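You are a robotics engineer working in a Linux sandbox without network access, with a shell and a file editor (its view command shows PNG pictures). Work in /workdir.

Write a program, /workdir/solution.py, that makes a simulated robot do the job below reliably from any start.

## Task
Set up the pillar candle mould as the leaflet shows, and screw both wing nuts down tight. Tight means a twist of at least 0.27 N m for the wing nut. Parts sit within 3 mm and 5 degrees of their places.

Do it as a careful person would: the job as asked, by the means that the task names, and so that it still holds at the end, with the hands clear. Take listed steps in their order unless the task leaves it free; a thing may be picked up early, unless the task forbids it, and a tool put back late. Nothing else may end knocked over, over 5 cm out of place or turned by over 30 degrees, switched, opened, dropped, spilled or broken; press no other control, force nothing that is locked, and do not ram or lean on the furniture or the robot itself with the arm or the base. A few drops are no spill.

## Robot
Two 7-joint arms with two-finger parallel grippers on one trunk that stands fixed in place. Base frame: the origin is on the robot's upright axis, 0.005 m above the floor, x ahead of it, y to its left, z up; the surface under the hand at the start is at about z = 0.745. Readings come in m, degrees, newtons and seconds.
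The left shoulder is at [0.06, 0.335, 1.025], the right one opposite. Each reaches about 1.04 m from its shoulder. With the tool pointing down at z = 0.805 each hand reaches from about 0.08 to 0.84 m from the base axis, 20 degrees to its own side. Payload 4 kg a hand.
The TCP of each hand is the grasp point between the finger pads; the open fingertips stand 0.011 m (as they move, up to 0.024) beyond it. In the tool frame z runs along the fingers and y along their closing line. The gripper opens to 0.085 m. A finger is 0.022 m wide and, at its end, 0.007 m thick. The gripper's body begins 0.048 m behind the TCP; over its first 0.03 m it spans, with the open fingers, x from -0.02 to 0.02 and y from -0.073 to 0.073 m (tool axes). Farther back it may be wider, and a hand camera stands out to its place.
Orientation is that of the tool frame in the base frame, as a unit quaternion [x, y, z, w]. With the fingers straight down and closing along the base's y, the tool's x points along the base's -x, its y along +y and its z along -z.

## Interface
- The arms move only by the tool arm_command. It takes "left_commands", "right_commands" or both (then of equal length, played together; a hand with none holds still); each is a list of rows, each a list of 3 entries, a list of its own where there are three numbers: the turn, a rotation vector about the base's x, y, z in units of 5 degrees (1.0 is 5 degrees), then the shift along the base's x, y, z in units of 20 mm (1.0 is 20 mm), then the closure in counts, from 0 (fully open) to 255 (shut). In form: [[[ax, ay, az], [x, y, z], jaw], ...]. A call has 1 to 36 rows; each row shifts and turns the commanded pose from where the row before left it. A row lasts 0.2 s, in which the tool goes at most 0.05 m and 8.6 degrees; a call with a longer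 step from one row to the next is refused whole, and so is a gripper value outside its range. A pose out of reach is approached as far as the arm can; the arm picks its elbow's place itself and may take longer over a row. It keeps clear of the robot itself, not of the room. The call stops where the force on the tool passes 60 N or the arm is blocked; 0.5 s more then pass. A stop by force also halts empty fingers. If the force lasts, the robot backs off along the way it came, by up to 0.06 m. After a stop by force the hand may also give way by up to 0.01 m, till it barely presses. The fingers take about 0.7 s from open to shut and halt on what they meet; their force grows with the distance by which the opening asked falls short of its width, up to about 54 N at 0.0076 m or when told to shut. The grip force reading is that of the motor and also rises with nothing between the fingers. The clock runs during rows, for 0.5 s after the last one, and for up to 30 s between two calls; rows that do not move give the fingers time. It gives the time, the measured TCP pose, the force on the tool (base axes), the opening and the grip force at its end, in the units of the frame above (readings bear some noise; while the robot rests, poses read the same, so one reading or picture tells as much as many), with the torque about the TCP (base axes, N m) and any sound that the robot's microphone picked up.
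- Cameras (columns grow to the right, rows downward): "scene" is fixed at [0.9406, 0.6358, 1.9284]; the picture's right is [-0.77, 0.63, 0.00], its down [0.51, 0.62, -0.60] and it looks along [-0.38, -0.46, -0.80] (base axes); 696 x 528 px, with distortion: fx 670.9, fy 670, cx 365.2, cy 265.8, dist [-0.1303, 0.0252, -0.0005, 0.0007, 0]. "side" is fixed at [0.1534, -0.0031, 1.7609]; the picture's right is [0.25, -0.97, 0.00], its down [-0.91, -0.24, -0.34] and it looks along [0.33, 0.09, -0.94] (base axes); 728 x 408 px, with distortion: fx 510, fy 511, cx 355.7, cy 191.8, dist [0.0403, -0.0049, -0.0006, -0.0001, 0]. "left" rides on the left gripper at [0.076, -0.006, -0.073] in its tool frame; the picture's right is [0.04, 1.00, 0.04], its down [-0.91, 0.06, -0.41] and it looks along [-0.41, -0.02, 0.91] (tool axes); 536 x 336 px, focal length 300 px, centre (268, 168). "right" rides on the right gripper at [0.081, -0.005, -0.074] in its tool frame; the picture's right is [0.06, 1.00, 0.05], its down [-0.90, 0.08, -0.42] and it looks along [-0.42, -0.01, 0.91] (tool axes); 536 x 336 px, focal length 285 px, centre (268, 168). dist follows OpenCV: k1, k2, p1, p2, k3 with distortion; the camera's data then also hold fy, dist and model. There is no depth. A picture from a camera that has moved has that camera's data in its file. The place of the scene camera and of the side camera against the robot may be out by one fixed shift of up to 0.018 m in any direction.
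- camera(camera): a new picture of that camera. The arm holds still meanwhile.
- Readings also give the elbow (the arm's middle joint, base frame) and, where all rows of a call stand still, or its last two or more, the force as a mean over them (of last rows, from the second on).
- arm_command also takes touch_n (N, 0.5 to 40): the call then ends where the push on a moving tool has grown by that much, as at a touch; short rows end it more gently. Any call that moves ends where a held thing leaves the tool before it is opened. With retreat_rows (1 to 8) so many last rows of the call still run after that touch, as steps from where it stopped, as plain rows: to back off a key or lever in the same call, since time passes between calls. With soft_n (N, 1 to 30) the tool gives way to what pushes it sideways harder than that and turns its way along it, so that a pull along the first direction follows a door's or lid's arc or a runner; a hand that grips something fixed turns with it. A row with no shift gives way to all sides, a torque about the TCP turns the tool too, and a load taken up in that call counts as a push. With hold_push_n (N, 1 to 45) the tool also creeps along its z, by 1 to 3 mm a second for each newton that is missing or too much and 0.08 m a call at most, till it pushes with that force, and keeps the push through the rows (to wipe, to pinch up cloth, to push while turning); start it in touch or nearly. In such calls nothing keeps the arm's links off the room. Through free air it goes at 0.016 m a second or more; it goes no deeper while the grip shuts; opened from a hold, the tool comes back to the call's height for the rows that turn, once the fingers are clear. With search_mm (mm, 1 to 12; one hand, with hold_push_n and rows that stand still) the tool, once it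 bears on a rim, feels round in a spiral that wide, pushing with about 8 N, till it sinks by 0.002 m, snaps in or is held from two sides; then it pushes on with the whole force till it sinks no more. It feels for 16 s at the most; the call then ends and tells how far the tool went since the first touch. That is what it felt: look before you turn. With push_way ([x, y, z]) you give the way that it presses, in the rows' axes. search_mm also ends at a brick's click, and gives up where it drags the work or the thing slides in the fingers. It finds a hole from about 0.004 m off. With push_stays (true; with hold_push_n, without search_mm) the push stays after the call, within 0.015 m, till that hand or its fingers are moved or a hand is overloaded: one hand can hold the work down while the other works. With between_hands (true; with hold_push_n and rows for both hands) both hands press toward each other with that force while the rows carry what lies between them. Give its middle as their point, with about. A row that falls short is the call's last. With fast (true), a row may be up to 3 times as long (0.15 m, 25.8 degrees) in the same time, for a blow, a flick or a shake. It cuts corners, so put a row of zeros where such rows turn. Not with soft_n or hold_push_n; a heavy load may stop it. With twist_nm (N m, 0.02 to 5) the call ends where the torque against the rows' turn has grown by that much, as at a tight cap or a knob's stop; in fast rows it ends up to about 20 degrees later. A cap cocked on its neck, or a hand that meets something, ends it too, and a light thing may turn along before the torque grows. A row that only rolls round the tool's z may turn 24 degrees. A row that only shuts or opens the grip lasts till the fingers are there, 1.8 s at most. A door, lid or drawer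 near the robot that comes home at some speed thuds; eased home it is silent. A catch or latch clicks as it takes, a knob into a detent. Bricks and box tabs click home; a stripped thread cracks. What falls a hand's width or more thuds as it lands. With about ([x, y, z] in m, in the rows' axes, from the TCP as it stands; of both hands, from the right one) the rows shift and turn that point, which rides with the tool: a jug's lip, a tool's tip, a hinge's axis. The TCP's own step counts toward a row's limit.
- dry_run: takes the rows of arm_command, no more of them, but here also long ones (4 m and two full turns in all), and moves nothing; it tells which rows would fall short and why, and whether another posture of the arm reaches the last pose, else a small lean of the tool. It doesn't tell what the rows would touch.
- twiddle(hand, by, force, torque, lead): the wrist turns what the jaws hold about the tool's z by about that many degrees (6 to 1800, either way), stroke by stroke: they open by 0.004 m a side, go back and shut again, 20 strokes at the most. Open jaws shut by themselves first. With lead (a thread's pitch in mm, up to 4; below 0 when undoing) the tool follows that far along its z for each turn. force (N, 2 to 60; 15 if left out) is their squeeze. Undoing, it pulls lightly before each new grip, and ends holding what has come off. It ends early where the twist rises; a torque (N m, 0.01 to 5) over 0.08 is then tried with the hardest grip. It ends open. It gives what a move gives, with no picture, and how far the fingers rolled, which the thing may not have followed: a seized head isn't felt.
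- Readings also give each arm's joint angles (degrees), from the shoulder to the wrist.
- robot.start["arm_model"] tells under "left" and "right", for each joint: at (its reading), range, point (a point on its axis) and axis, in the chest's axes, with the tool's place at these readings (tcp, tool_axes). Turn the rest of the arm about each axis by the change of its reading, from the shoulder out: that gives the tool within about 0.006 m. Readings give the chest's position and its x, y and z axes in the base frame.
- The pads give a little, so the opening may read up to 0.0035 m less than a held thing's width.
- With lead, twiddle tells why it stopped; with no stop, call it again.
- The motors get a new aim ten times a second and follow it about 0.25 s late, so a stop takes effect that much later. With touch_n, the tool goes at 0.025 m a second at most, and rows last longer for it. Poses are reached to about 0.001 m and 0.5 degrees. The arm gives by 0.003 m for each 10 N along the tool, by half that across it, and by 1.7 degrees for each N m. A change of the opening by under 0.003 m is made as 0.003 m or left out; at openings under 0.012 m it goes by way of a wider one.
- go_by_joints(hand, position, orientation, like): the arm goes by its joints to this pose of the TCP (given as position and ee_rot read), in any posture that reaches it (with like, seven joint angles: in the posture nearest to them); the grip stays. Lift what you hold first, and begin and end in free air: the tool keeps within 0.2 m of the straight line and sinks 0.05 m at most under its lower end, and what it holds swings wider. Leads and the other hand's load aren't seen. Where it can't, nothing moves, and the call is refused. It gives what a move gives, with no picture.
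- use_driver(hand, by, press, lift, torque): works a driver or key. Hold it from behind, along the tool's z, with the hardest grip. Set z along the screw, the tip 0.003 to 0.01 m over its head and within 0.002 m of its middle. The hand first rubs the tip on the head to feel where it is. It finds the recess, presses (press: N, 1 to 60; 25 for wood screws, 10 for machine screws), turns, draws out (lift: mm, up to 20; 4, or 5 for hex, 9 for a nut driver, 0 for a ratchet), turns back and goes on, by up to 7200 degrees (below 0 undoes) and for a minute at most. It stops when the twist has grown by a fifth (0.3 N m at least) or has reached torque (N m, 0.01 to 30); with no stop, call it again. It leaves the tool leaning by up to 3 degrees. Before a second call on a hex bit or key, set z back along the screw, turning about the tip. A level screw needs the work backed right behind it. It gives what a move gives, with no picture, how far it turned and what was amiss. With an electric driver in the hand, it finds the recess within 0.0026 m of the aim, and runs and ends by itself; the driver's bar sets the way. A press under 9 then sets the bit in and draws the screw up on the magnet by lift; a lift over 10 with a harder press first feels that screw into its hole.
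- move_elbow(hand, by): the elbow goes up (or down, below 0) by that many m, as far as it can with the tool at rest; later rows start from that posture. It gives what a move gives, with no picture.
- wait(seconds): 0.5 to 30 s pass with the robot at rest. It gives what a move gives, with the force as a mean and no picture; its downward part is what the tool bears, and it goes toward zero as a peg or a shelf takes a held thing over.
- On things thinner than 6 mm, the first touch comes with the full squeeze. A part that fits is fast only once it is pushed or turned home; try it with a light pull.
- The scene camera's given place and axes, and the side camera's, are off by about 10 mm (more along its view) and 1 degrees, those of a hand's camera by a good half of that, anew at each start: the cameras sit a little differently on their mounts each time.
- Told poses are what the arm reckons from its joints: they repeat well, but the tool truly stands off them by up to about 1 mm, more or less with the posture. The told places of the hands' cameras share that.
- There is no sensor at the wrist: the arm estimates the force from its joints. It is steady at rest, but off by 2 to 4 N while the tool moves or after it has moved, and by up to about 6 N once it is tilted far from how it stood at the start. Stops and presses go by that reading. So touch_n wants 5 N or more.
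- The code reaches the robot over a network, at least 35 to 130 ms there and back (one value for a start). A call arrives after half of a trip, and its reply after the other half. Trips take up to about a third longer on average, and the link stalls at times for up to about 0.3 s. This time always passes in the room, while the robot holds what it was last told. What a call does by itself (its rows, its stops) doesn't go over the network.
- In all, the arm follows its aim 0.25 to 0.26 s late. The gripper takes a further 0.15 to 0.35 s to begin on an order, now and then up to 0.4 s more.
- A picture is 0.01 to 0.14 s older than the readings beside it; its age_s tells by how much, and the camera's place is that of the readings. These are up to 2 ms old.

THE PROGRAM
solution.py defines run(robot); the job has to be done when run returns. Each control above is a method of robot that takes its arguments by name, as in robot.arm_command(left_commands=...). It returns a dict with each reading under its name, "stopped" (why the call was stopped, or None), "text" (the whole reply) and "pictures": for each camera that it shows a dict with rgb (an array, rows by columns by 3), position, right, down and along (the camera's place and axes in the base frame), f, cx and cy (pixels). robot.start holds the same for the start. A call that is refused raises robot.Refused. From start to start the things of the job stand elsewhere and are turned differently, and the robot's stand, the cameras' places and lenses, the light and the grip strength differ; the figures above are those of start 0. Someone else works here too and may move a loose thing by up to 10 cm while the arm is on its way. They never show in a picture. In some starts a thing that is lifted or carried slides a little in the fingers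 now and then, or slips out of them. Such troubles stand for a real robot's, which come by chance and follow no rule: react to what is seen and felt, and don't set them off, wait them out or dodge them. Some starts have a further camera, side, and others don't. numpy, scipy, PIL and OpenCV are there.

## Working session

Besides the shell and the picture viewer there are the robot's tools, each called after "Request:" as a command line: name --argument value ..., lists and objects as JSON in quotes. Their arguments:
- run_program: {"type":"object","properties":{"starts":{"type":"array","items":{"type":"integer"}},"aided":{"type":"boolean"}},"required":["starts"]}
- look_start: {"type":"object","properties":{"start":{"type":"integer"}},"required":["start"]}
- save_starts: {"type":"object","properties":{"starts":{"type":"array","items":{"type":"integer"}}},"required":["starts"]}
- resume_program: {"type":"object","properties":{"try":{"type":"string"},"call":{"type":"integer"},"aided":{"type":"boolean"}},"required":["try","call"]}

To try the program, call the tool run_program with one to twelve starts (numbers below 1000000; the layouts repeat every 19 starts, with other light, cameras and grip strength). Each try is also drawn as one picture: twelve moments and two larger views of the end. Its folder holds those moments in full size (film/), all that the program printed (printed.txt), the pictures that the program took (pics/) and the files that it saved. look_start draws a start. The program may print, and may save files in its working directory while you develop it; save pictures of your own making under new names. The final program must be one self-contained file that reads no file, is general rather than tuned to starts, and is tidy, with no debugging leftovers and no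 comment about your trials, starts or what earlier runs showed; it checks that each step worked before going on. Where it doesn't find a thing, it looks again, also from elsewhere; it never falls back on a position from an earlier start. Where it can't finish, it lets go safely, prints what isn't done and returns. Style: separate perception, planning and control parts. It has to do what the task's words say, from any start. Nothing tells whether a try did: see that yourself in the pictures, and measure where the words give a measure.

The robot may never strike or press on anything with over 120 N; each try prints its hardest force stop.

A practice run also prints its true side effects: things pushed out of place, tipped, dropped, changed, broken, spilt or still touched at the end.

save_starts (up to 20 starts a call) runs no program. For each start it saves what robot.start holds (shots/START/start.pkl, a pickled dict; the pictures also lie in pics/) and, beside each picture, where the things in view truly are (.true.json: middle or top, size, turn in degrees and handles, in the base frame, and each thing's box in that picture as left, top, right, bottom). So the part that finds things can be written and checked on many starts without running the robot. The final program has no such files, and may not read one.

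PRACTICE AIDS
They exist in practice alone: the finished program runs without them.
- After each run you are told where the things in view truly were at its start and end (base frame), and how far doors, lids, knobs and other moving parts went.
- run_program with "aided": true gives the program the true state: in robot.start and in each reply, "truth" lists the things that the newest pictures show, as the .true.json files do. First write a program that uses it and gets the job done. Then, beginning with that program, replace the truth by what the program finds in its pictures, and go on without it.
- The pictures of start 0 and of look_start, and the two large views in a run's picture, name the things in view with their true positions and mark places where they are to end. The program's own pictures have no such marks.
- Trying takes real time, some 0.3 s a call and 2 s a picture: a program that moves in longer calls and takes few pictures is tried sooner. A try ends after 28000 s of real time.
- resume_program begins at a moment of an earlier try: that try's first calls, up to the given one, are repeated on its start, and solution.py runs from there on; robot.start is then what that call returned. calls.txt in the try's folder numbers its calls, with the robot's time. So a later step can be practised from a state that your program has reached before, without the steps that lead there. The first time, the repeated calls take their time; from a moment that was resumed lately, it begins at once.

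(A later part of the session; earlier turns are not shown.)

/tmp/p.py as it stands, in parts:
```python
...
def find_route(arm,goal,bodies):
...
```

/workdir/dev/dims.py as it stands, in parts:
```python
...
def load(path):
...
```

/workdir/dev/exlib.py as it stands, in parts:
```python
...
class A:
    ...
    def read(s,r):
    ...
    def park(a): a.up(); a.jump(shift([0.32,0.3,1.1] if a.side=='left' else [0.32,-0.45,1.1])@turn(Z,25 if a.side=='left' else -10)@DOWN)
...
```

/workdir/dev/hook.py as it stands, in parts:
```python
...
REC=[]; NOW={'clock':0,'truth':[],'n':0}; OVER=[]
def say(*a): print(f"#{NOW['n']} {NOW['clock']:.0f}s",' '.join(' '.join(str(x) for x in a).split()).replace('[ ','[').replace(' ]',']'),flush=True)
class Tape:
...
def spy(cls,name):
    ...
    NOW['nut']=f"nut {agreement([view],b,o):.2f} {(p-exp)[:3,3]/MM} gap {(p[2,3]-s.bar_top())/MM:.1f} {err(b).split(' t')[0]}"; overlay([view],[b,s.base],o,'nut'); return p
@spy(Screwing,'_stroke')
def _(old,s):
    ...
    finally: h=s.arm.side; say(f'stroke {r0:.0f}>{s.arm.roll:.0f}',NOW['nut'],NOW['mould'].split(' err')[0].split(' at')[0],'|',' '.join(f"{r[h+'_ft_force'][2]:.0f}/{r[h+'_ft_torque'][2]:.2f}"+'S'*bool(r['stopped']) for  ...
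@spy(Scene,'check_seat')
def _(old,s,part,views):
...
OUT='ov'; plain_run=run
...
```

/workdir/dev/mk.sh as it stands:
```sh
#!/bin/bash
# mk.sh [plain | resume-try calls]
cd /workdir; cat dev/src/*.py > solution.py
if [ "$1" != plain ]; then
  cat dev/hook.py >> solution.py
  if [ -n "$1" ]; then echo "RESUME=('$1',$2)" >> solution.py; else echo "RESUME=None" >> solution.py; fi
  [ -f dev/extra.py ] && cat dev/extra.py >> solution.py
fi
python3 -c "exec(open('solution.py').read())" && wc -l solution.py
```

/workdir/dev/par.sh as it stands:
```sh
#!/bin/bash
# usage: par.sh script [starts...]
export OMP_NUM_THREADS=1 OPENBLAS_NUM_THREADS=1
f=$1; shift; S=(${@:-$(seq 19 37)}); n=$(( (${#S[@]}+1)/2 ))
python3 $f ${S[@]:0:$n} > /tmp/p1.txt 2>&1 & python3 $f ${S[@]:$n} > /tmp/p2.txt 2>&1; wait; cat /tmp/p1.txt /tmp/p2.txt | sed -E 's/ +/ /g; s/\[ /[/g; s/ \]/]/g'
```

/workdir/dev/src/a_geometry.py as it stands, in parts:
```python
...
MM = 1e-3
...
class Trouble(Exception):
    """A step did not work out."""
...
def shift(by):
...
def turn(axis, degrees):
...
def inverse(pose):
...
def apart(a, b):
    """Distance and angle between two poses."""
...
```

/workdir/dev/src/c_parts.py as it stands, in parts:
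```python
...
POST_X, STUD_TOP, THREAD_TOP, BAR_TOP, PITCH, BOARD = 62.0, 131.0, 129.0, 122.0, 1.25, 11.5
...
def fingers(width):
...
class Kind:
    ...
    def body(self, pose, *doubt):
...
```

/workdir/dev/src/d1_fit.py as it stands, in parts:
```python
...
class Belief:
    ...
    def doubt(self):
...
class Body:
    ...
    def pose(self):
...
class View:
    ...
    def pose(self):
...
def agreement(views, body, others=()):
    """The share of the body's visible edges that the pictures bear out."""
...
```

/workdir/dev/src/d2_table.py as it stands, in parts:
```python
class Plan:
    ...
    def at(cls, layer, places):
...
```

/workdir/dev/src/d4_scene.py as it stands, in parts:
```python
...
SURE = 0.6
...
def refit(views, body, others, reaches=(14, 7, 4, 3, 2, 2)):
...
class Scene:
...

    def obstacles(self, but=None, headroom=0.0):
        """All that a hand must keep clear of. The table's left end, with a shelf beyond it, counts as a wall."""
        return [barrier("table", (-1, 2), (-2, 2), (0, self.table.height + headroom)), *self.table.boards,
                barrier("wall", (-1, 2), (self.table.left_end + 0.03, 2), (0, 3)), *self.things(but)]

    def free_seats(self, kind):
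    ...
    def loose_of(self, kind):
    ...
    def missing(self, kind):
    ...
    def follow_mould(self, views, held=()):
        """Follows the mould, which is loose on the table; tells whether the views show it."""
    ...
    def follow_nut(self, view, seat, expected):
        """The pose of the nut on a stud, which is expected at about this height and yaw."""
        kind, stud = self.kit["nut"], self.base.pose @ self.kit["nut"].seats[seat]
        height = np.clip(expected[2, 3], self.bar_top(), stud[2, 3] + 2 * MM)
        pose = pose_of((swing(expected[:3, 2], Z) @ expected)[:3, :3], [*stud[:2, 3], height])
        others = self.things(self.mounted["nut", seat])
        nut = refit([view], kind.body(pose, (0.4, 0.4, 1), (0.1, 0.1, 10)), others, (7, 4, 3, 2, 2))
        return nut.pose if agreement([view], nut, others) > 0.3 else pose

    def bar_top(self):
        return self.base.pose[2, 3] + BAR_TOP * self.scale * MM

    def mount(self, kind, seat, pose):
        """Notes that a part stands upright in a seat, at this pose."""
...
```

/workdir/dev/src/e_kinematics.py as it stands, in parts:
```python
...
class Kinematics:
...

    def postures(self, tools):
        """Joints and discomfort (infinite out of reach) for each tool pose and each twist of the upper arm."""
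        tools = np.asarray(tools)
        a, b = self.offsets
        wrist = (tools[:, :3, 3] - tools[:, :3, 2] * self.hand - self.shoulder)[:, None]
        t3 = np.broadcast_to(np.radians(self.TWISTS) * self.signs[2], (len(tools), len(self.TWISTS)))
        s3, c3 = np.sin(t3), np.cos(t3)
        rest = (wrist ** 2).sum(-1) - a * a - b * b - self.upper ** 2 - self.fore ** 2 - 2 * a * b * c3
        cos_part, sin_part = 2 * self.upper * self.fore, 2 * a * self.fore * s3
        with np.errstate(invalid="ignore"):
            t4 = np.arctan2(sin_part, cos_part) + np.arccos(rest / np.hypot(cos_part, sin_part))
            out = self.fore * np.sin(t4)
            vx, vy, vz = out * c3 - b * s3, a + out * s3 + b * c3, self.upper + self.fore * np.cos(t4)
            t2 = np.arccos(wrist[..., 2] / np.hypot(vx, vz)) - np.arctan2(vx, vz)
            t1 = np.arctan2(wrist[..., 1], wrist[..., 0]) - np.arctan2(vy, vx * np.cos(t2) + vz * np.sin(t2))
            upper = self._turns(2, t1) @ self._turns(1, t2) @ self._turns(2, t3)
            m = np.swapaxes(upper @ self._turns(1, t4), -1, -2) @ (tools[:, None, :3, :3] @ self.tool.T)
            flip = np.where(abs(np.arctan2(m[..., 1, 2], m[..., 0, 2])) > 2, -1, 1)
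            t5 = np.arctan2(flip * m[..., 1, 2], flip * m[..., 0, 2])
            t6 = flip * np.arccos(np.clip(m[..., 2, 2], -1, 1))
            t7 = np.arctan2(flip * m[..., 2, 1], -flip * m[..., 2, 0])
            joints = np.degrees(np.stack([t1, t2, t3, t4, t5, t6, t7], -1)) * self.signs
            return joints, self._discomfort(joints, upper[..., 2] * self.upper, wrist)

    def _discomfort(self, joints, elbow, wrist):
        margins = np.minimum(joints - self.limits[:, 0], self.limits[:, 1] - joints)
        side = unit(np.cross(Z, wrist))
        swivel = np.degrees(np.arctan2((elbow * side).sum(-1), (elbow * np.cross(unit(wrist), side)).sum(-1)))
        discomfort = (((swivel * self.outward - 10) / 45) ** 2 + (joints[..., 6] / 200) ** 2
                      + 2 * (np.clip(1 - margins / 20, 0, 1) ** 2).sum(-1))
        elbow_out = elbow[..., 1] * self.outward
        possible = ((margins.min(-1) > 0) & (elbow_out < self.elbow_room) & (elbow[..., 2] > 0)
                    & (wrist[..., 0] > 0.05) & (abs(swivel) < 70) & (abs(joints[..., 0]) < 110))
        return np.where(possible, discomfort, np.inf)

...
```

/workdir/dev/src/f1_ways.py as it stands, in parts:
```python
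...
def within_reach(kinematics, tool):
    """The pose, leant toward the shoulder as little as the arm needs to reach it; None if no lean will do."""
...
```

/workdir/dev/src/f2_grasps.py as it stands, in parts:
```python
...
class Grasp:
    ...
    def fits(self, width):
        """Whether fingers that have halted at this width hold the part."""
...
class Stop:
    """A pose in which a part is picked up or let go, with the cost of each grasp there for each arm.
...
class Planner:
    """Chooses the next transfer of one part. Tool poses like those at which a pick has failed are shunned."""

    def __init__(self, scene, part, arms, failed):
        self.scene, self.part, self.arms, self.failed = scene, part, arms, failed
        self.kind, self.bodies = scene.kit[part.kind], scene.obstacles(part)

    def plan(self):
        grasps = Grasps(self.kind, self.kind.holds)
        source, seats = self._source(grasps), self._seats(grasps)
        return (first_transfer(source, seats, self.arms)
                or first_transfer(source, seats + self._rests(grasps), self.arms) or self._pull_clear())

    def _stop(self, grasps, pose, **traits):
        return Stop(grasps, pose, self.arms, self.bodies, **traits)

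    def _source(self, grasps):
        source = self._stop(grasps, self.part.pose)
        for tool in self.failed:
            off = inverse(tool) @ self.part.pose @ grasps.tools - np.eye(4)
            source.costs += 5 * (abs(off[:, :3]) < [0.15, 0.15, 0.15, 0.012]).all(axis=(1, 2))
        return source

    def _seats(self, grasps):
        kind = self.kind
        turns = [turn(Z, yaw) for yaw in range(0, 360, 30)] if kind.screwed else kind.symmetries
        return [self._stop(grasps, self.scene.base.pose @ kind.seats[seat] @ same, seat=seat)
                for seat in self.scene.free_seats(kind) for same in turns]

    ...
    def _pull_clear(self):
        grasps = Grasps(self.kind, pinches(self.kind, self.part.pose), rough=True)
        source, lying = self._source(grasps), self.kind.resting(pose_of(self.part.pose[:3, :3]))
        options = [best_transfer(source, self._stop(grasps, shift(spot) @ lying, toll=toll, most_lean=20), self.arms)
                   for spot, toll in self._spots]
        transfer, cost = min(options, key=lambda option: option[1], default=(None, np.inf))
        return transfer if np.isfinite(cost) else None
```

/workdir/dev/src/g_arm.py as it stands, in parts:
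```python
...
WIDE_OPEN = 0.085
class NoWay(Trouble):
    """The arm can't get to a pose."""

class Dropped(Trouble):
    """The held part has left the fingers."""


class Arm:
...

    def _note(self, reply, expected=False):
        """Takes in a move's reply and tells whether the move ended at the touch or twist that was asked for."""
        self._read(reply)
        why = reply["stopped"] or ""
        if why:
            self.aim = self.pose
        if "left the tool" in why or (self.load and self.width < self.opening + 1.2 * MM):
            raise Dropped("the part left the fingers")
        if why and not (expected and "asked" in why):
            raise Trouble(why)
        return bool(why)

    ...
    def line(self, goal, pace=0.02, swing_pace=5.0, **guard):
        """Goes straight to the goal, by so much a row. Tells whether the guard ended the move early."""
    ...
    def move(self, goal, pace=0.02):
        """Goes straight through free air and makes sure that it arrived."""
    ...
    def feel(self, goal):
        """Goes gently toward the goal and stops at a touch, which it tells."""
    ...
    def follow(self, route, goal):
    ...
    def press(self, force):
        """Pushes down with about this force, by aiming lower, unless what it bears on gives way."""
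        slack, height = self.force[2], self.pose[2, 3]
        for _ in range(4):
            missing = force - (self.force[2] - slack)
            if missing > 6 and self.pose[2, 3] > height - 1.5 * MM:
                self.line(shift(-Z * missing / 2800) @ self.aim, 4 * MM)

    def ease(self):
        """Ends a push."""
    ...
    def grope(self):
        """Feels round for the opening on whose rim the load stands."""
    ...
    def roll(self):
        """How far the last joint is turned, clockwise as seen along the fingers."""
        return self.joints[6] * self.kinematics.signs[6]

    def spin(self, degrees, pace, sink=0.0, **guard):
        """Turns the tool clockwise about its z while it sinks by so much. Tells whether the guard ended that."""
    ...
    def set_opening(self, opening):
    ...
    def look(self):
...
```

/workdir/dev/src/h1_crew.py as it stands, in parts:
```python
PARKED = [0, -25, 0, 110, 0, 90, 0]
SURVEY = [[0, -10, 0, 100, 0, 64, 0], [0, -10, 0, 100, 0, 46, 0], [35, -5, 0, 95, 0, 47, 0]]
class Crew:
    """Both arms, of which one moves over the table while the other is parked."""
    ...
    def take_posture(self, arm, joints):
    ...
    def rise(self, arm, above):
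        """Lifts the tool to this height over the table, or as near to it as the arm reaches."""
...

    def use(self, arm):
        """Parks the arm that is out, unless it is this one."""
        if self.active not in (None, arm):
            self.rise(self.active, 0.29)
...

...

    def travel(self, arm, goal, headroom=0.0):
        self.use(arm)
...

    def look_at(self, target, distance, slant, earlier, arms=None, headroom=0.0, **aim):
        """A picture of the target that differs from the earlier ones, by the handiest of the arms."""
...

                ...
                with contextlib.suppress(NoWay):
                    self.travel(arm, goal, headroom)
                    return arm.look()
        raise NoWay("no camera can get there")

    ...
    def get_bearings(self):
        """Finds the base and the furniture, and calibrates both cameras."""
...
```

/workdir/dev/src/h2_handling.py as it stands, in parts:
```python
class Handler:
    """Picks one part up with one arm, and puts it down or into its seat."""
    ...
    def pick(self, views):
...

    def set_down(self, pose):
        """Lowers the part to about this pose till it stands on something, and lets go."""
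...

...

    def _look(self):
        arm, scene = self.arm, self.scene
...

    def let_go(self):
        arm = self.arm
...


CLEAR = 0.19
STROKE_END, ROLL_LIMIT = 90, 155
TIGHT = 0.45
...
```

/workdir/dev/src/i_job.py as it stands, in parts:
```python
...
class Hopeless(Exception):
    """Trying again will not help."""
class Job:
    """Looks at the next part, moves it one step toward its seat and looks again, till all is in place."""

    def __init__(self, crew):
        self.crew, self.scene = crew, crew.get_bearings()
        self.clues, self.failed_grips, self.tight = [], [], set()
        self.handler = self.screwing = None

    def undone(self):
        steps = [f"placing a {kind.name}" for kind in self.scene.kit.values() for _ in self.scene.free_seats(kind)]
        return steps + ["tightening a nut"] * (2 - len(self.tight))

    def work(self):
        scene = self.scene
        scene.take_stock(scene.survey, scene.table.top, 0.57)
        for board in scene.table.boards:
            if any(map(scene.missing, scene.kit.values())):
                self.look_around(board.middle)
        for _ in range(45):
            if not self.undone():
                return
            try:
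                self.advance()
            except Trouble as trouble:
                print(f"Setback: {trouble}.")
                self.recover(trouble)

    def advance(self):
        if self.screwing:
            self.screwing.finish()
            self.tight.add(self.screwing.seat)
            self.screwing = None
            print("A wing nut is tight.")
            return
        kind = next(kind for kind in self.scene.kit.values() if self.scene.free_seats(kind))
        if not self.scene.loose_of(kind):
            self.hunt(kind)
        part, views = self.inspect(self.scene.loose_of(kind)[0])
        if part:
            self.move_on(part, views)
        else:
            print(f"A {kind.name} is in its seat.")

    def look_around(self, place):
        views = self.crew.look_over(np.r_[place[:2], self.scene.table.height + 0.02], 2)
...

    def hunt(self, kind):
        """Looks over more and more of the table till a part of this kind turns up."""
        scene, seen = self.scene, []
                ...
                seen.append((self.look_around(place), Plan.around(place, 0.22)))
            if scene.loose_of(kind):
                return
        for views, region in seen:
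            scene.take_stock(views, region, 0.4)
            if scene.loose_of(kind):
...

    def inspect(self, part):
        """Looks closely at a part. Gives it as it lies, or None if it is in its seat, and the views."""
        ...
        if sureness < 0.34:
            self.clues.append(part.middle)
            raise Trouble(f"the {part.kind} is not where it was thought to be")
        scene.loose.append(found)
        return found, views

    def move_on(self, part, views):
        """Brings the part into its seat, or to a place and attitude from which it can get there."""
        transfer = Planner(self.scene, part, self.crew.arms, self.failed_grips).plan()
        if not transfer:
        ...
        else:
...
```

```bash
cd /workdir && cat > dev/ed.py <<'E'
def sub(f,*pairs):
    p=f'/workdir/dev/{f}' if '.' in f else __import__('glob').glob(f'/workdir/dev/src/{f}*.py')[0]; s=open(p).read()
    for a,b in zip(pairs[::2],pairs[1::2]):
        assert s.count(a)==1,(f,s.count(a),a[:80])
        s=s.replace(a,b)
    open(p,'w').write(s)
def cut(f,start,end,new):
    """replaces from the start text up to (not including) the end text; end None = end of file"""
    p=f'/workdir/dev/{f}' if '.' in f else __import__('glob').glob(f'/workdir/dev/src/{f}*.py')[0]; s=open(p).read()
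    assert s.count(start)==1,(f,s.count(start),start)
    i=s.index(start); j=len(s) if end is None else s.index(end,i+1)
    open(p,'w').write(s[:i]+new+s[j:])
E
cd dev && python3 - <<'E'
from ed import *
sub('e_k','''        possible = ((margins.min(-1) > 0) & (elbow_out < self.elbow_room) & (elbow[..., 2] > 0)
''','''        from_parked_hand = np.hypot(wrist[..., 0] - 0.19, wrist[..., 1] + 2 * self.shoulder[1])
        possible = ((margins.min(-1) > 0) & (elbow_out < self.elbow_room) & (elbow[..., 2] > 0)
                    & (from_parked_hand > 0.19)
''','''    def postures(self, tools):''','''    def roll_of(self, tool):
        """How far a tool that points down is turned clockwise from the middle of its range."""
        out = (tool[:3, 3] - self.shoulder) * [1, 1, 0]
        return np.degrees(np.arctan2(-out @ tool[:3, 1], out @ tool[:3, 0]))

    def postures(self, tools):''')
sub('g_a','''class Dropped(Trouble):
    """The held part has left the fingers."""
''','''class Lost(Trouble):
    """A part is gone from the place where it was last known to be."""

    def __init__(self, text, place):
        super().__init__(text)
        self.place = place
''','''    def _note(self, reply, expected=False):
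        """Takes in a move's reply and tells whether the move ended at the touch or twist that was asked for."""''',
'''    def _note(self, reply, guarded=False):
        """Takes in a move's reply and tells whether the move was stopped, as only a guarded one may be."""''',
'''            raise Dropped("the part left the fingers")
        if why and not (expected and "asked" in why):''','''            self.load = None
            raise Lost("the part left the fingers", self.pose[:3, 3])
        if why and not guarded:''',
'''        """How far the last joint is turned, clockwise as seen along the fingers."""
        return self.joints[6] * self.kinematics.signs[6]''','''        return self.kinematics.roll_of(self.pose)''',
'''"""Pushes down with about this force, by aiming lower''','''"""Pushes down harder by about this force, by aiming lower''')
cut('h1','    def use(self, arm):','    def obstacles(','''    def park(self, arm):
        self.rise(arm, 0.29)
        self.take_posture(arm, PARKED)

    def use(self, arm):
        """Parks the arm that is out, unless it is this one."""
        if self.active not in (None, arm):
            self.park(self.active)
        self.active = arm

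''')
cut('h1','    def travel(self','    def look_at(','''    def hop(self, arm, goal, headroom=0.0):
        self.use(arm)
        goal = within_reach(arm.kinematics, goal)
        route = goal is not None and find_route(arm, goal, self.obstacles(arm, headroom))
        if not route:
            raise NoWay("there is no clear way")
        arm.follow(route, goal)

    def travel(self, arm, goal):
        """Goes to the goal directly or, failing that, by way of the parking place."""
        try:
            self.hop(arm, goal)
        except NoWay:
            self.park(arm)
            self.hop(arm, goal)

''')
sub('h1','''                    self.travel(arm, goal, headroom)
''','''                    self.hop(arm, goal, headroom)
''','PARKED = [','CLEAR = 0.19\nPARKED = [')
cut('h2','    def set_down(self, pose):','    def _look(self):','''    def set_down(self, pose, rest):
        """Lowers the part to about this pose till it stands on something, and lets go for it to come to rest."""
        tool = pose @ inverse(self.arm.load.pose)
        self.crew.travel(self.arm, shift(Z * 0.015) @ tool)
        self.arm.feel(shift(-Z * 4 * MM) @ tool)
        self.let_go(rest)

    def put_back(self):
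        """Returns the part to where it lay or, if there is no way, lowers it where it is."""
        try:
            self.set_down(self.part.pose, self.part.pose)
        except NoWay:
            self.arm.feel(shift(Z * (self.scene.table.height - self.arm.aim[2, 3])) @ self.arm.aim)
            self.let_go()

    def insert(self):
        """Lowers the part into its seat, guided by pictures that show both."""
        arm, kind, scene = self.arm, self.kind, self.scene
        seat = inverse(scene.base.pose) @ self.target.pose
        entry = kind.seats[self.target.seat][:3, :3] @ kind.entry

        def tool(offset):
            return scene.base.pose @ shift(offset) @ seat @ inverse(arm.load.pose)

        def home():
            return arm.pose[2, 3] < tool(Z * (5 if kind.screwed else 2.8) * MM)[2, 3]

        if kind.screwed:
            seat = seat @ turn(Z, arm.kinematics.roll_of(tool(entry)) + STROKE_END)
        self.crew.travel(arm, tool(entry))
        missed = False
        for _ in range(5):
            self._look()
            distance, angle = apart(arm.pose, tool(entry))
            if distance > 5 * MM or angle > 5:
                self.crew.travel(arm, tool(entry))
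                continue
            arm.aim = arm.pose
            arm.move(tool(entry * Z), 4 * MM)
            arm.feel(tool(-Z * 4 * MM))
            if missed and not home() and not kind.screwed:
                arm.grope()
                arm.feel(shift(Z * (tool(-Z * 4 * MM)[2, 3] - arm.aim[2, 3])) @ arm.aim)
            if home():
                return
            missed = True
            arm.line(shift(Z * (tool(entry)[2, 3] - arm.aim[2, 3])) @ arm.aim, 0.01)
        raise Trouble(f"the {kind.name} does not go into its seat")

''')
cut('h2','    def let_go(self):',None,'''    def let_go(self, rest=None):
        """Opens and withdraws the fingers; what they held counts as loose until it has been looked at."""
        arm = self.arm
        if arm.load:
            self.scene.loose.insert(0, self.part.at(arm.pose @ arm.load.pose if rest is None else rest))
            arm.load = None
        arm.ease()
        arm.set_opening(self.grasp.opening)
        arm.line(arm.aim @ shift(-Z * self.grasp.standoff), 0.012)
        self.crew.rise(arm, CLEAR)
        arm.set_opening(WIDE_OPEN)


STROKE_END, ROLL_LIMIT = 90, 160
TIGHT, TWIST_NOISE = 0.27, 0.11


class Screwing:
    """Screws one wing nut down by half turns.

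    The hand pushes down while it turns, so that the loose base does not turn along.
    """

    def __init__(self, crew, transfer):
        self.crew, self.scene, self.kind = crew, crew.scene, crew.scene.kit["nut"]
        self.arm, self.grasp, self.seat = transfer.arm, transfer.grasp, transfer.target.seat
        self.lead = PITCH * self.scene.scale * MM / 360
        self.turned, self.idle_twists, self.most_push, self.seated = 0.0, [0.0], 36, False
        self.nut = self.gripped_at = None

    def catch(self):
        """Starts the thread of the nut, which the fingers have just set on the stud."""
        arm = self.arm
        arm.load = None
        self._note_nut()
        arm.ease()
        self.turned = STROKE_END - arm.roll
        arm.spin(self.turned, 15, hold_push_n=5)
        arm.aim = arm.pose
        self._open()

    def finish(self):
        arm = self.arm
        if arm.opening == WIDE_OPEN:
            self.crew.use(arm)
            arm.set_opening(self.grasp.opening)
            self.nut = min((self.nut @ same for same in self.kind.symmetries),
                           key=lambda nut: abs(arm.kinematics.roll_of(nut @ self.grasp.tool)))
            self.crew.travel(arm, shift(Z * self.grasp.standoff) @ self.nut @ self.grasp.tool)
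        for _ in range(26):
            self._grip()
            self.seated = self.seated or self._run_down()
            tight = self.seated and self._tighten()
            self.turned += arm.roll - arm.kinematics.roll_of(self.gripped_at)
            if self._slipping():
                self.most_push *= 0.8
            self._open()
            if tight:
                return
        raise Trouble("the wing nut does not get tight")

    def _note_nut(self):
        self.nut = self.arm.pose @ inverse(self.grasp.tool)
        self.scene.mount(self.kind, self.seat, self.nut)

    def _open(self):
        self.arm.ease()
        self._note_nut()
        self.arm.set_opening(self.grasp.opening)

    def _grip(self):
        """Turns the open fingers back, centres them on the nut by a picture and shuts them on its wings."""
        arm, scene = self.arm, self.scene
        if arm.roll > 190 - ROLL_LIMIT:
            arm.spin(-180, 22.5)
            self.nut = self.nut @ turn(Z, 180)
        view = arm.look()
        scene.follow_mould([view])
        self.nut, arm.aim = scene.follow_nut(view, self.seat, self.nut), arm.pose
        arm.feel(self.nut @ self.grasp.tool)
        arm.set_opening(0)
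        self.gripped_at = arm.pose
        if not self.grasp.fits(arm.width):
            del scene.mounted["nut", self.seat]
            raise Lost("the wing nut is not on its stud", self.nut[:3, 3])

    def _slipping(self):
        """Whether the pads have slid down the wings under the push."""
        sunk = self.gripped_at[2, 3] - self.arm.pose[2, 3]
        return sunk > (self.arm.roll - self.arm.kinematics.roll_of(self.gripped_at)) * self.lead + 2 * MM

    def _run_down(self):
        """Turns the nut on by one stroke, slowly once it nears the bar; tells whether it met a twist."""
        arm = self.arm
        gap = min(self.nut[2, 3] - self.scene.bar_top(),
                  (THREAD_TOP - BAR_TOP) * self.scene.scale * MM - self.turned * self.lead)
        push, pace = (self.most_push, 8) if gap < 2 * MM else (15, 20)
        arm.press(push)
        degrees = min(180, STROKE_END - arm.roll)
        if not self._slipping() and arm.spin(degrees, pace, degrees * self.lead, twist_nm=0.25):
            return True
        self.idle_twists.append(arm.torque[2])
        return False

    def _tighten(self):
        """Turns on in small steps; tells whether the twist came to be over the one asked for beyond doubt."""
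        arm, twists = self.arm, []
        arm.press(self.most_push)
        while self.seated and arm.roll < ROLL_LIMIT and not self._slipping():
            arm.spin(4, 2)
            twists.append(arm.torque[2] - np.median(self.idle_twists))
            if not self._slipping() and any(np.mean(twists[-count:]) > TIGHT + 3 * TWIST_NOISE / np.sqrt(count)
                                            for count in range(3, len(twists) + 1)):
                return True
            self.seated = len(twists) < 6 or np.mean(twists[-4:]) > 0.15
            if self.seated and len(twists) == 9:
                arm.press(12)
        return False


''')
cut('i_j','    def __init__(self, crew):','    def look_around(','''    def __init__(self, crew):
        self.crew, self.scene = crew, crew.get_bearings()
        self.clues, self.shunned, self.tight = [], [], set()
        self.handler = self.screwing = None

    def undone(self):
        steps = [f"placing a {kind.name}" for kind in self.scene.kit.values() for _ in self.scene.free_seats(kind)]
        return steps + ["tightening a nut"] * (2 - len(self.tight))

    def work(self):
        setbacks, step = 0, self.take_stock
        while self.undone():
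            try:
                step()
                step = self.advance
            except Trouble as trouble:
                print(f"Setback: {trouble}.")
                setbacks, step = setbacks + 1, self.free_hand
                if isinstance(trouble, Lost):
                    self.clues.append(trouble.place)
            if setbacks > 25 or len(self.shunned) > 90:
                raise Hopeless("too many tries have failed")

    def take_stock(self):
        scene = self.scene
        scene.take_stock(scene.survey, scene.table.top, 0.57)
        for board in scene.table.boards:
            if any(map(scene.missing, scene.kit.values())):
                self.look_around(board.middle)

    def advance(self):
        scene = self.scene
        if self.screwing and ("nut", self.screwing.seat) in scene.mounted:
            self.screwing.finish()
            self.tight.add(self.screwing.seat)
            self.screwing = None
            print("A wing nut is tight.")
            self.free_hand()
            return
        kind = next(kind for kind in scene.kit.values() if scene.free_seats(kind))
        if scene.missing(kind):
            self.hunt(kind)
        if not scene.loose_of(kind):
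            raise Hopeless(f"no {kind.name} is to be found")
        part, views = self.inspect(scene.loose_of(kind)[0])
        if part:
            self.move_on(part, views)
        else:
            print(f"A {kind.name} is in its seat.")

''')
sub('i_j','''till a part of this kind turns up."""''','''till the parts of this kind have turned up."""''',
'''0.22)))
            if scene.loose_of(kind):''','''0.22)))
            if not scene.missing(kind):''','''            if scene.loose_of(kind):
                return
        raise Hopeless(f"no {kind.name} is to be found")
''','','''            self.clues.append(part.middle)
            raise Trouble(f"the {part.kind} is not where it was thought to be")''','''            raise Lost(f"the {part.kind} is not where it was thought to be", part.middle)''')
cut('i_j','        transfer = Planner(',None,'''        transfer = Planner(self.scene, part, self.crew.arms, self.shunned).plan()
        if not transfer:
            self.scene.loose.sort(key=lambda other: other is part)
            raise Trouble(f"there is no way to grip the {part.kind}")
        self.handler = handler = Handler(self.crew, part, transfer)
        target = transfer.target
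        self.shunned.append(part.pose @ transfer.grasp.tool)
        handler.pick(views)
        try:
            if target.seat is None:
                handler.set_down(target.pose, target.then.pose)
                return
            handler.insert()
        except NoWay:
            self.shunned.append(target.pose @ transfer.grasp.tool)
            raise
        if handler.kind.screwed:
            self.screwing = Screwing(self.crew, transfer)
            self.screwing.catch()
        else:
            handler.let_go()

    def free_hand(self):
        """Gets the hand empty, open and clear of the table."""
        arm = self.crew.active
        if arm.load:
            self.handler.put_back()
        elif arm.opening < WIDE_OPEN - MM:
            self.handler.let_go()
        else:
            self.crew.rise(arm, CLEAR)


def run(robot):
    crew, job = Crew(robot), None
    try:
        job = Job(crew)
        job.work()
    except (Trouble, Hopeless) as trouble:
        print(f"Giving up: {trouble}.")
    with contextlib.suppress(Trouble):
        if job:
            job.free_hand()
        crew.use(None)
    undone = job.undone() if job else ["the whole job"]
    print("Not done: " + ", ".join(undone) + "." if undone else "The mould is set up and both wing nuts are tight.")
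''')
sub('i_j','        scene.loose.append(found)\n','        scene.loose.insert(0, found)\n')
sub('f2','''Tool poses like those at which a pick has failed are shunned."""

    def __init__(self, scene, part, arms, failed):
        self.scene, self.part, self.arms, self.failed = scene, part, arms, failed''','''Tool poses like the shunned ones cost extra."""

    def __init__(self, scene, part, arms, shunned):
        self.scene, self.part, self.arms, self.shunned = scene, part, arms, shunned''')
cut('f2','    def _stop(self','    def _seats(','''    def _stop(self, grasps, pose, **traits):
        stop = Stop(grasps, pose, self.arms, self.bodies, **traits)
        for tool in self.shunned:
            if np.linalg.norm(tool[:3, 3] - pose[:3, 3]) < 2 * self.kind.shape.radius + 0.02:
                off = inverse(tool) @ pose @ grasps.tools - np.eye(4)
                stop.costs += 3 * (abs(off[:, :3]) < [0.15, 0.15, 0.15, 0.012]).all(axis=(1, 2))
        return stop

''')
sub('f2','source, seats = self._source(grasps)','source, seats = self._stop(grasps, self.part.pose)','source, lying = self._source(grasps)','source, lying = self._stop(grasps, self.part.pose)')
cut('d4','        nut = refit([view], kind.body(pose, (0.4','    def bar_top','''        best = 0.3, pose
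        for yaw in sorted(range(-90, 90, 15), key=abs):
            nut = kind.body(pose @ turn(Z, yaw), (0.4, 0.4, 1), (0.1, 0.1, 10))
            refit([view], nut, others, (7, 4, 3, 2, 2))
            best = max(best, (agreement([view], nut, others), nut.pose), key=lambda result: result[0])
            if best[0] > SURE:
                break
        return best[1]

''')
sub('d4','stud[2, 3] + 2 * MM)','stud[2, 3] + 3 * MM)')
# hook
sub('hook.py','''def say(*a): print(f"#''','''def say(*a): log(f"#''',""".replace(' ]',']'),flush=True)""",""".replace(' ]',']'))
import builtins
def log(t):
    with open(OUT+'/log.txt','a') as f: f.write(t+'\\n')
def print(*a):
    t=' '.join(map(str,a)); log(t)
    if 'in its seat' not in t: builtins.print(f"#{NOW['n']}",t[:200])""")
cut('hook.py',"@spy(Screwing,'_stroke')","@spy(Scene,'check_seat')",'''@spy(Screwing,'_grip')
def _(old,s): old(s); NOW['g']=len(REC)
@spy(Screwing,'_open')
def _(old,s):
    if s.gripped_at is not None:
        h=s.arm.side; say(f'stroke {s.arm.kinematics.roll_of(s.gripped_at):.0f}>{s.arm.roll:.0f} sunk {(s.gripped_at-s.arm.pose)[2,3]/MM:.1f}',NOW['nut'],NOW['mould'].split(' err')[0].split(' at')[0],'|',' '.join(f"{r[h+'_ft_force'][2]:.0f}/{r[h+'_ft_torque'][2]:.2f}"+'S'*bool(r['stopped']) for _,_,r in REC[NOW['g']:] if not isinstance(r,str)).replace('0.','.'))
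    old(s)
''')
E
cd .. && dev/mk.sh && cat /tmp/t6.py | head -30
```

```text
2265 solution.py
exec(open('/workdir/dev/load.py').read())
def main():
  for s in map(int,sys.argv[1:]):
    D=dataset(s); sc=pickle.load(open(f'/tmp/scene{s}.pkl','rb')); sc.kit=make_kit(sc.scale)
    arms=[NS(side=h,kinematics=Kinematics(D.start['arm_model'][h],np.array(D.start['chest position']))) for h in('right','left')]
    pass
    sc.table.left_end=Plan.places(np.median([np.flatnonzero(row)[-1] for row in sc.table.top[:300] if row.any()]))[1]
    arms[0].kinematics.elbow_room=0.2; arms[1].kinematics.elbow_room=np.clip(sc.table.left_end-0.05-0.335,0.055,0.2)
    txt=f'{s} {sc.table.left_end:.2f}'
    for K in sc.kit.values():
        for p in sc.loose_of(K):
            p.belief.pose=K.levelled(p.pose); txt+=f' | {K.name}'+(f' r{np.degrees(np.arcsin(p.pose[2,0])):.0f}' if K.screwed else '')
            for n in range(4):
                t0=time.time(); T=Planner(sc,p,arms,[]).plan(); dt=time.time()-t0
                if T is None: txt+=f' NONE {dt:.0f}s'; break
                G=T.target.grasps; i=np.flatnonzero((G.tools==T.grasp.tool).all(axis=(1,2)))[0]; txt+=' PINCH'*(len(G.costs)>20000)
                txt+=f" {T.arm.side[0].upper()}{G.costs[i]:.1f}:{180-tilt_of(p.pose@T.grasp.tool):.0f}>{180-tilt_of(T.target.pose@T.grasp.tool):.0f}"+(f"(t{tilt_of(T.target.pose):.0f} d{np.linalg.norm(T.target.pose[:3,3]-p.middle)/MM:.0f} {dt:.0f}s)" if T.target.seat is None else '')
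                if T.target.seat is not None:
                    sc.loose.remove(p); sc.mounted[K.name,T.target.seat]=Body(K.name,K.shape.moved(K.seats[T.target.seat]),sc.base.belief); break
                p.belief.pose=T.target.then.pose
    print(txt.replace('0.0:0>0',''),flush=True)
if os.environ.get('P'):
    import cProfile,pstats; cProfile.run('main()','/tmp/prof'); pstats.Stats('/tmp/prof').sort_stats('tottime').print_stats(14)
else: main()
```

```bash
cd /workdir && time dev/par.sh /tmp/t6.py | cut -c1-220
```

```text
19 0.58 | pin L | half L | half L | band R | bar R1.0:0>0 | nut r1 R1.5:23>6(t114 d54 4s) L2.8:32>57(t26 d5 3s) R | nut r-5 R1.5:11>2(t114 d107 5s) R2.8:32>57(t26 d5 3s) R
20 0.52 | pin L | half R | half L | band R | bar R1.0:0>0 | nut r-0 R2.8:24>64(t26 d64 3s) R | nut r1 R2.8:25>64(t26 d95 3s) R
21 0.75 | pin L | half L | half L | band L | bar R1.0:0>0 | nut r-0 R2.8:28>57(t26 d30 3s) L | nut r0 R3.8:38>49(t26 d25 3s) R
22 0.48 | pin L | half R | half R | band R | bar R1.0:0>0 | nut r-1 R2.8:26>64(t26 d19 4s) R | nut r11 R2.8:11>14(t114 d66 4s) R3.8:39>49(t26 d40 3s) R
23 0.59 | pin L | half L | half L2.0:8>7 | band R | bar R2.0:7>0 | nut r0 R2.8:31>57(t26 d42 3s) R | nut r-17 PINCH R0.5:2>2(t93 d62 7s) R5.0:11>58(t26 d6 3s) R
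24 0.73 | pin L | half L | half L | band L | bar L3.0:15>15 | nut r1 R3.8:32>57(t26 d13 3s) L | nut r0 R2.8:24>64(t26 d229 3s) L
25 0.63 | pin L | half L | half R | band R | bar R1.0:0>0 | nut r0 R1.8:29>42(t26 d27 3s) R | nut r-21 PINCH R2.0:1>1(t142 d61 6s) L3.8:21>36(t114 d10 3s) R3.8:39>49(t26 d5 3s) L
26 0.54 | pin L | half L | half L1.0:8>8(t90 d160 5s) L1.0:30>60(t0 d14 2s) L | band R | bar R1.0:0>0 | nut r-22 PINCH R1.0:6>6(t87 d96 9s) R4.5:14>50(t26 d7 3s) R | nut r22 PINCH R1.0:1>1(t88 d59 5s) R5.5:22>43(t26 d7 3
27 0.48 | pin L | half L | half R | band R | bar R1.0:0>0 | nut r-1 R2.8:23>64(t26 d68 4s) R | nut r-1 L3.8:39>61(t14 d41 4s) R
28 0.71 | pin L | half L | half L | band L | bar R1.0:0>0 | nut r0 L2.8:23>64(t26 d18 3s) L | nut r-0 R2.8:30>57(t26 d5 3s) R
29 0.54 | pin R | half L | half R2.0:7>7 | band R | bar R3.1:12>8 | nut r-0 R2.8:32>57(t26 d103 3s) R | nut r18 R2.8:18>29(t114 d59 4s) R2.8:32>57(t26 d60 3s) R
30 0.47 | pin L | half L | half R | band R | bar R3.0:5>0 | nut r-1 R3.8:39>49(t26 d5 3s) R | nut r8 R1.8:38>38(t14 d10 3s) R
31 0.55 | pin L | half L | half L | band R | bar R1.0:5>0 | nut r-0 R1.8:38>46(t14 d41 3s) R | nut r-1 R3.8:39>49(t26 d75 3s) R
32 0.47 | pin L | half L | half R | band R | bar R1.0:0>0 | nut r-0 R2.8:24>64(t26 d98 3s) R | nut r-1 R2.8:24>64(t26 d60 3s) R
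33 0.68 | pin L | half L | half L2.0:8>7 | band R | bar R1.0:0>0 | nut r0 L2.0:2>2(t114 d116 4s) L2.8:32>57(t26 d12 3s) R | nut r-1 PINCH L0.0:3>3(t98 d84 4s) R1.8:45>38(t14 d6 3s) L
34 0.57 | pin L | half L | half L2.0:7>8 | band R | bar R1.0:0>0 | nut r-0 R2.8:30>57(t26 d96 3s) R | nut r-3 R3.8:37>57(t26 d72 3s) L
35 0.52 | pin L0.0:8>7 | half L0.0:8>7 | half L | band R | bar R1.0:0>0 | nut r-0 R3.8:32>57(t26 d102 4s) R | nut r0 R3.8:25>64(t26 d5 3s) R
36 0.54 | pin L | half L | half L | band R | bar R1.0:0>0 | nut r-0 R1.0:0>0(t0 d71 4s) R | nut r14 PINCH R0.0:2>2(t95 d109 5s) R5.5:13>58(t26 d6 3s) R
37 0.58 | pin L | half L | half L | band R0.0:14>0 | bar R1.0:0>0 | nut r1 L2.8:24>64(t26 d4 3s) R | nut r-22 PINCH R0.5:4>4(t88 d66 5s) R5.5:21>43(t26 d7 3s) R
real	2m18.082s
user	3m55.903s
sys	0m1.170s
```

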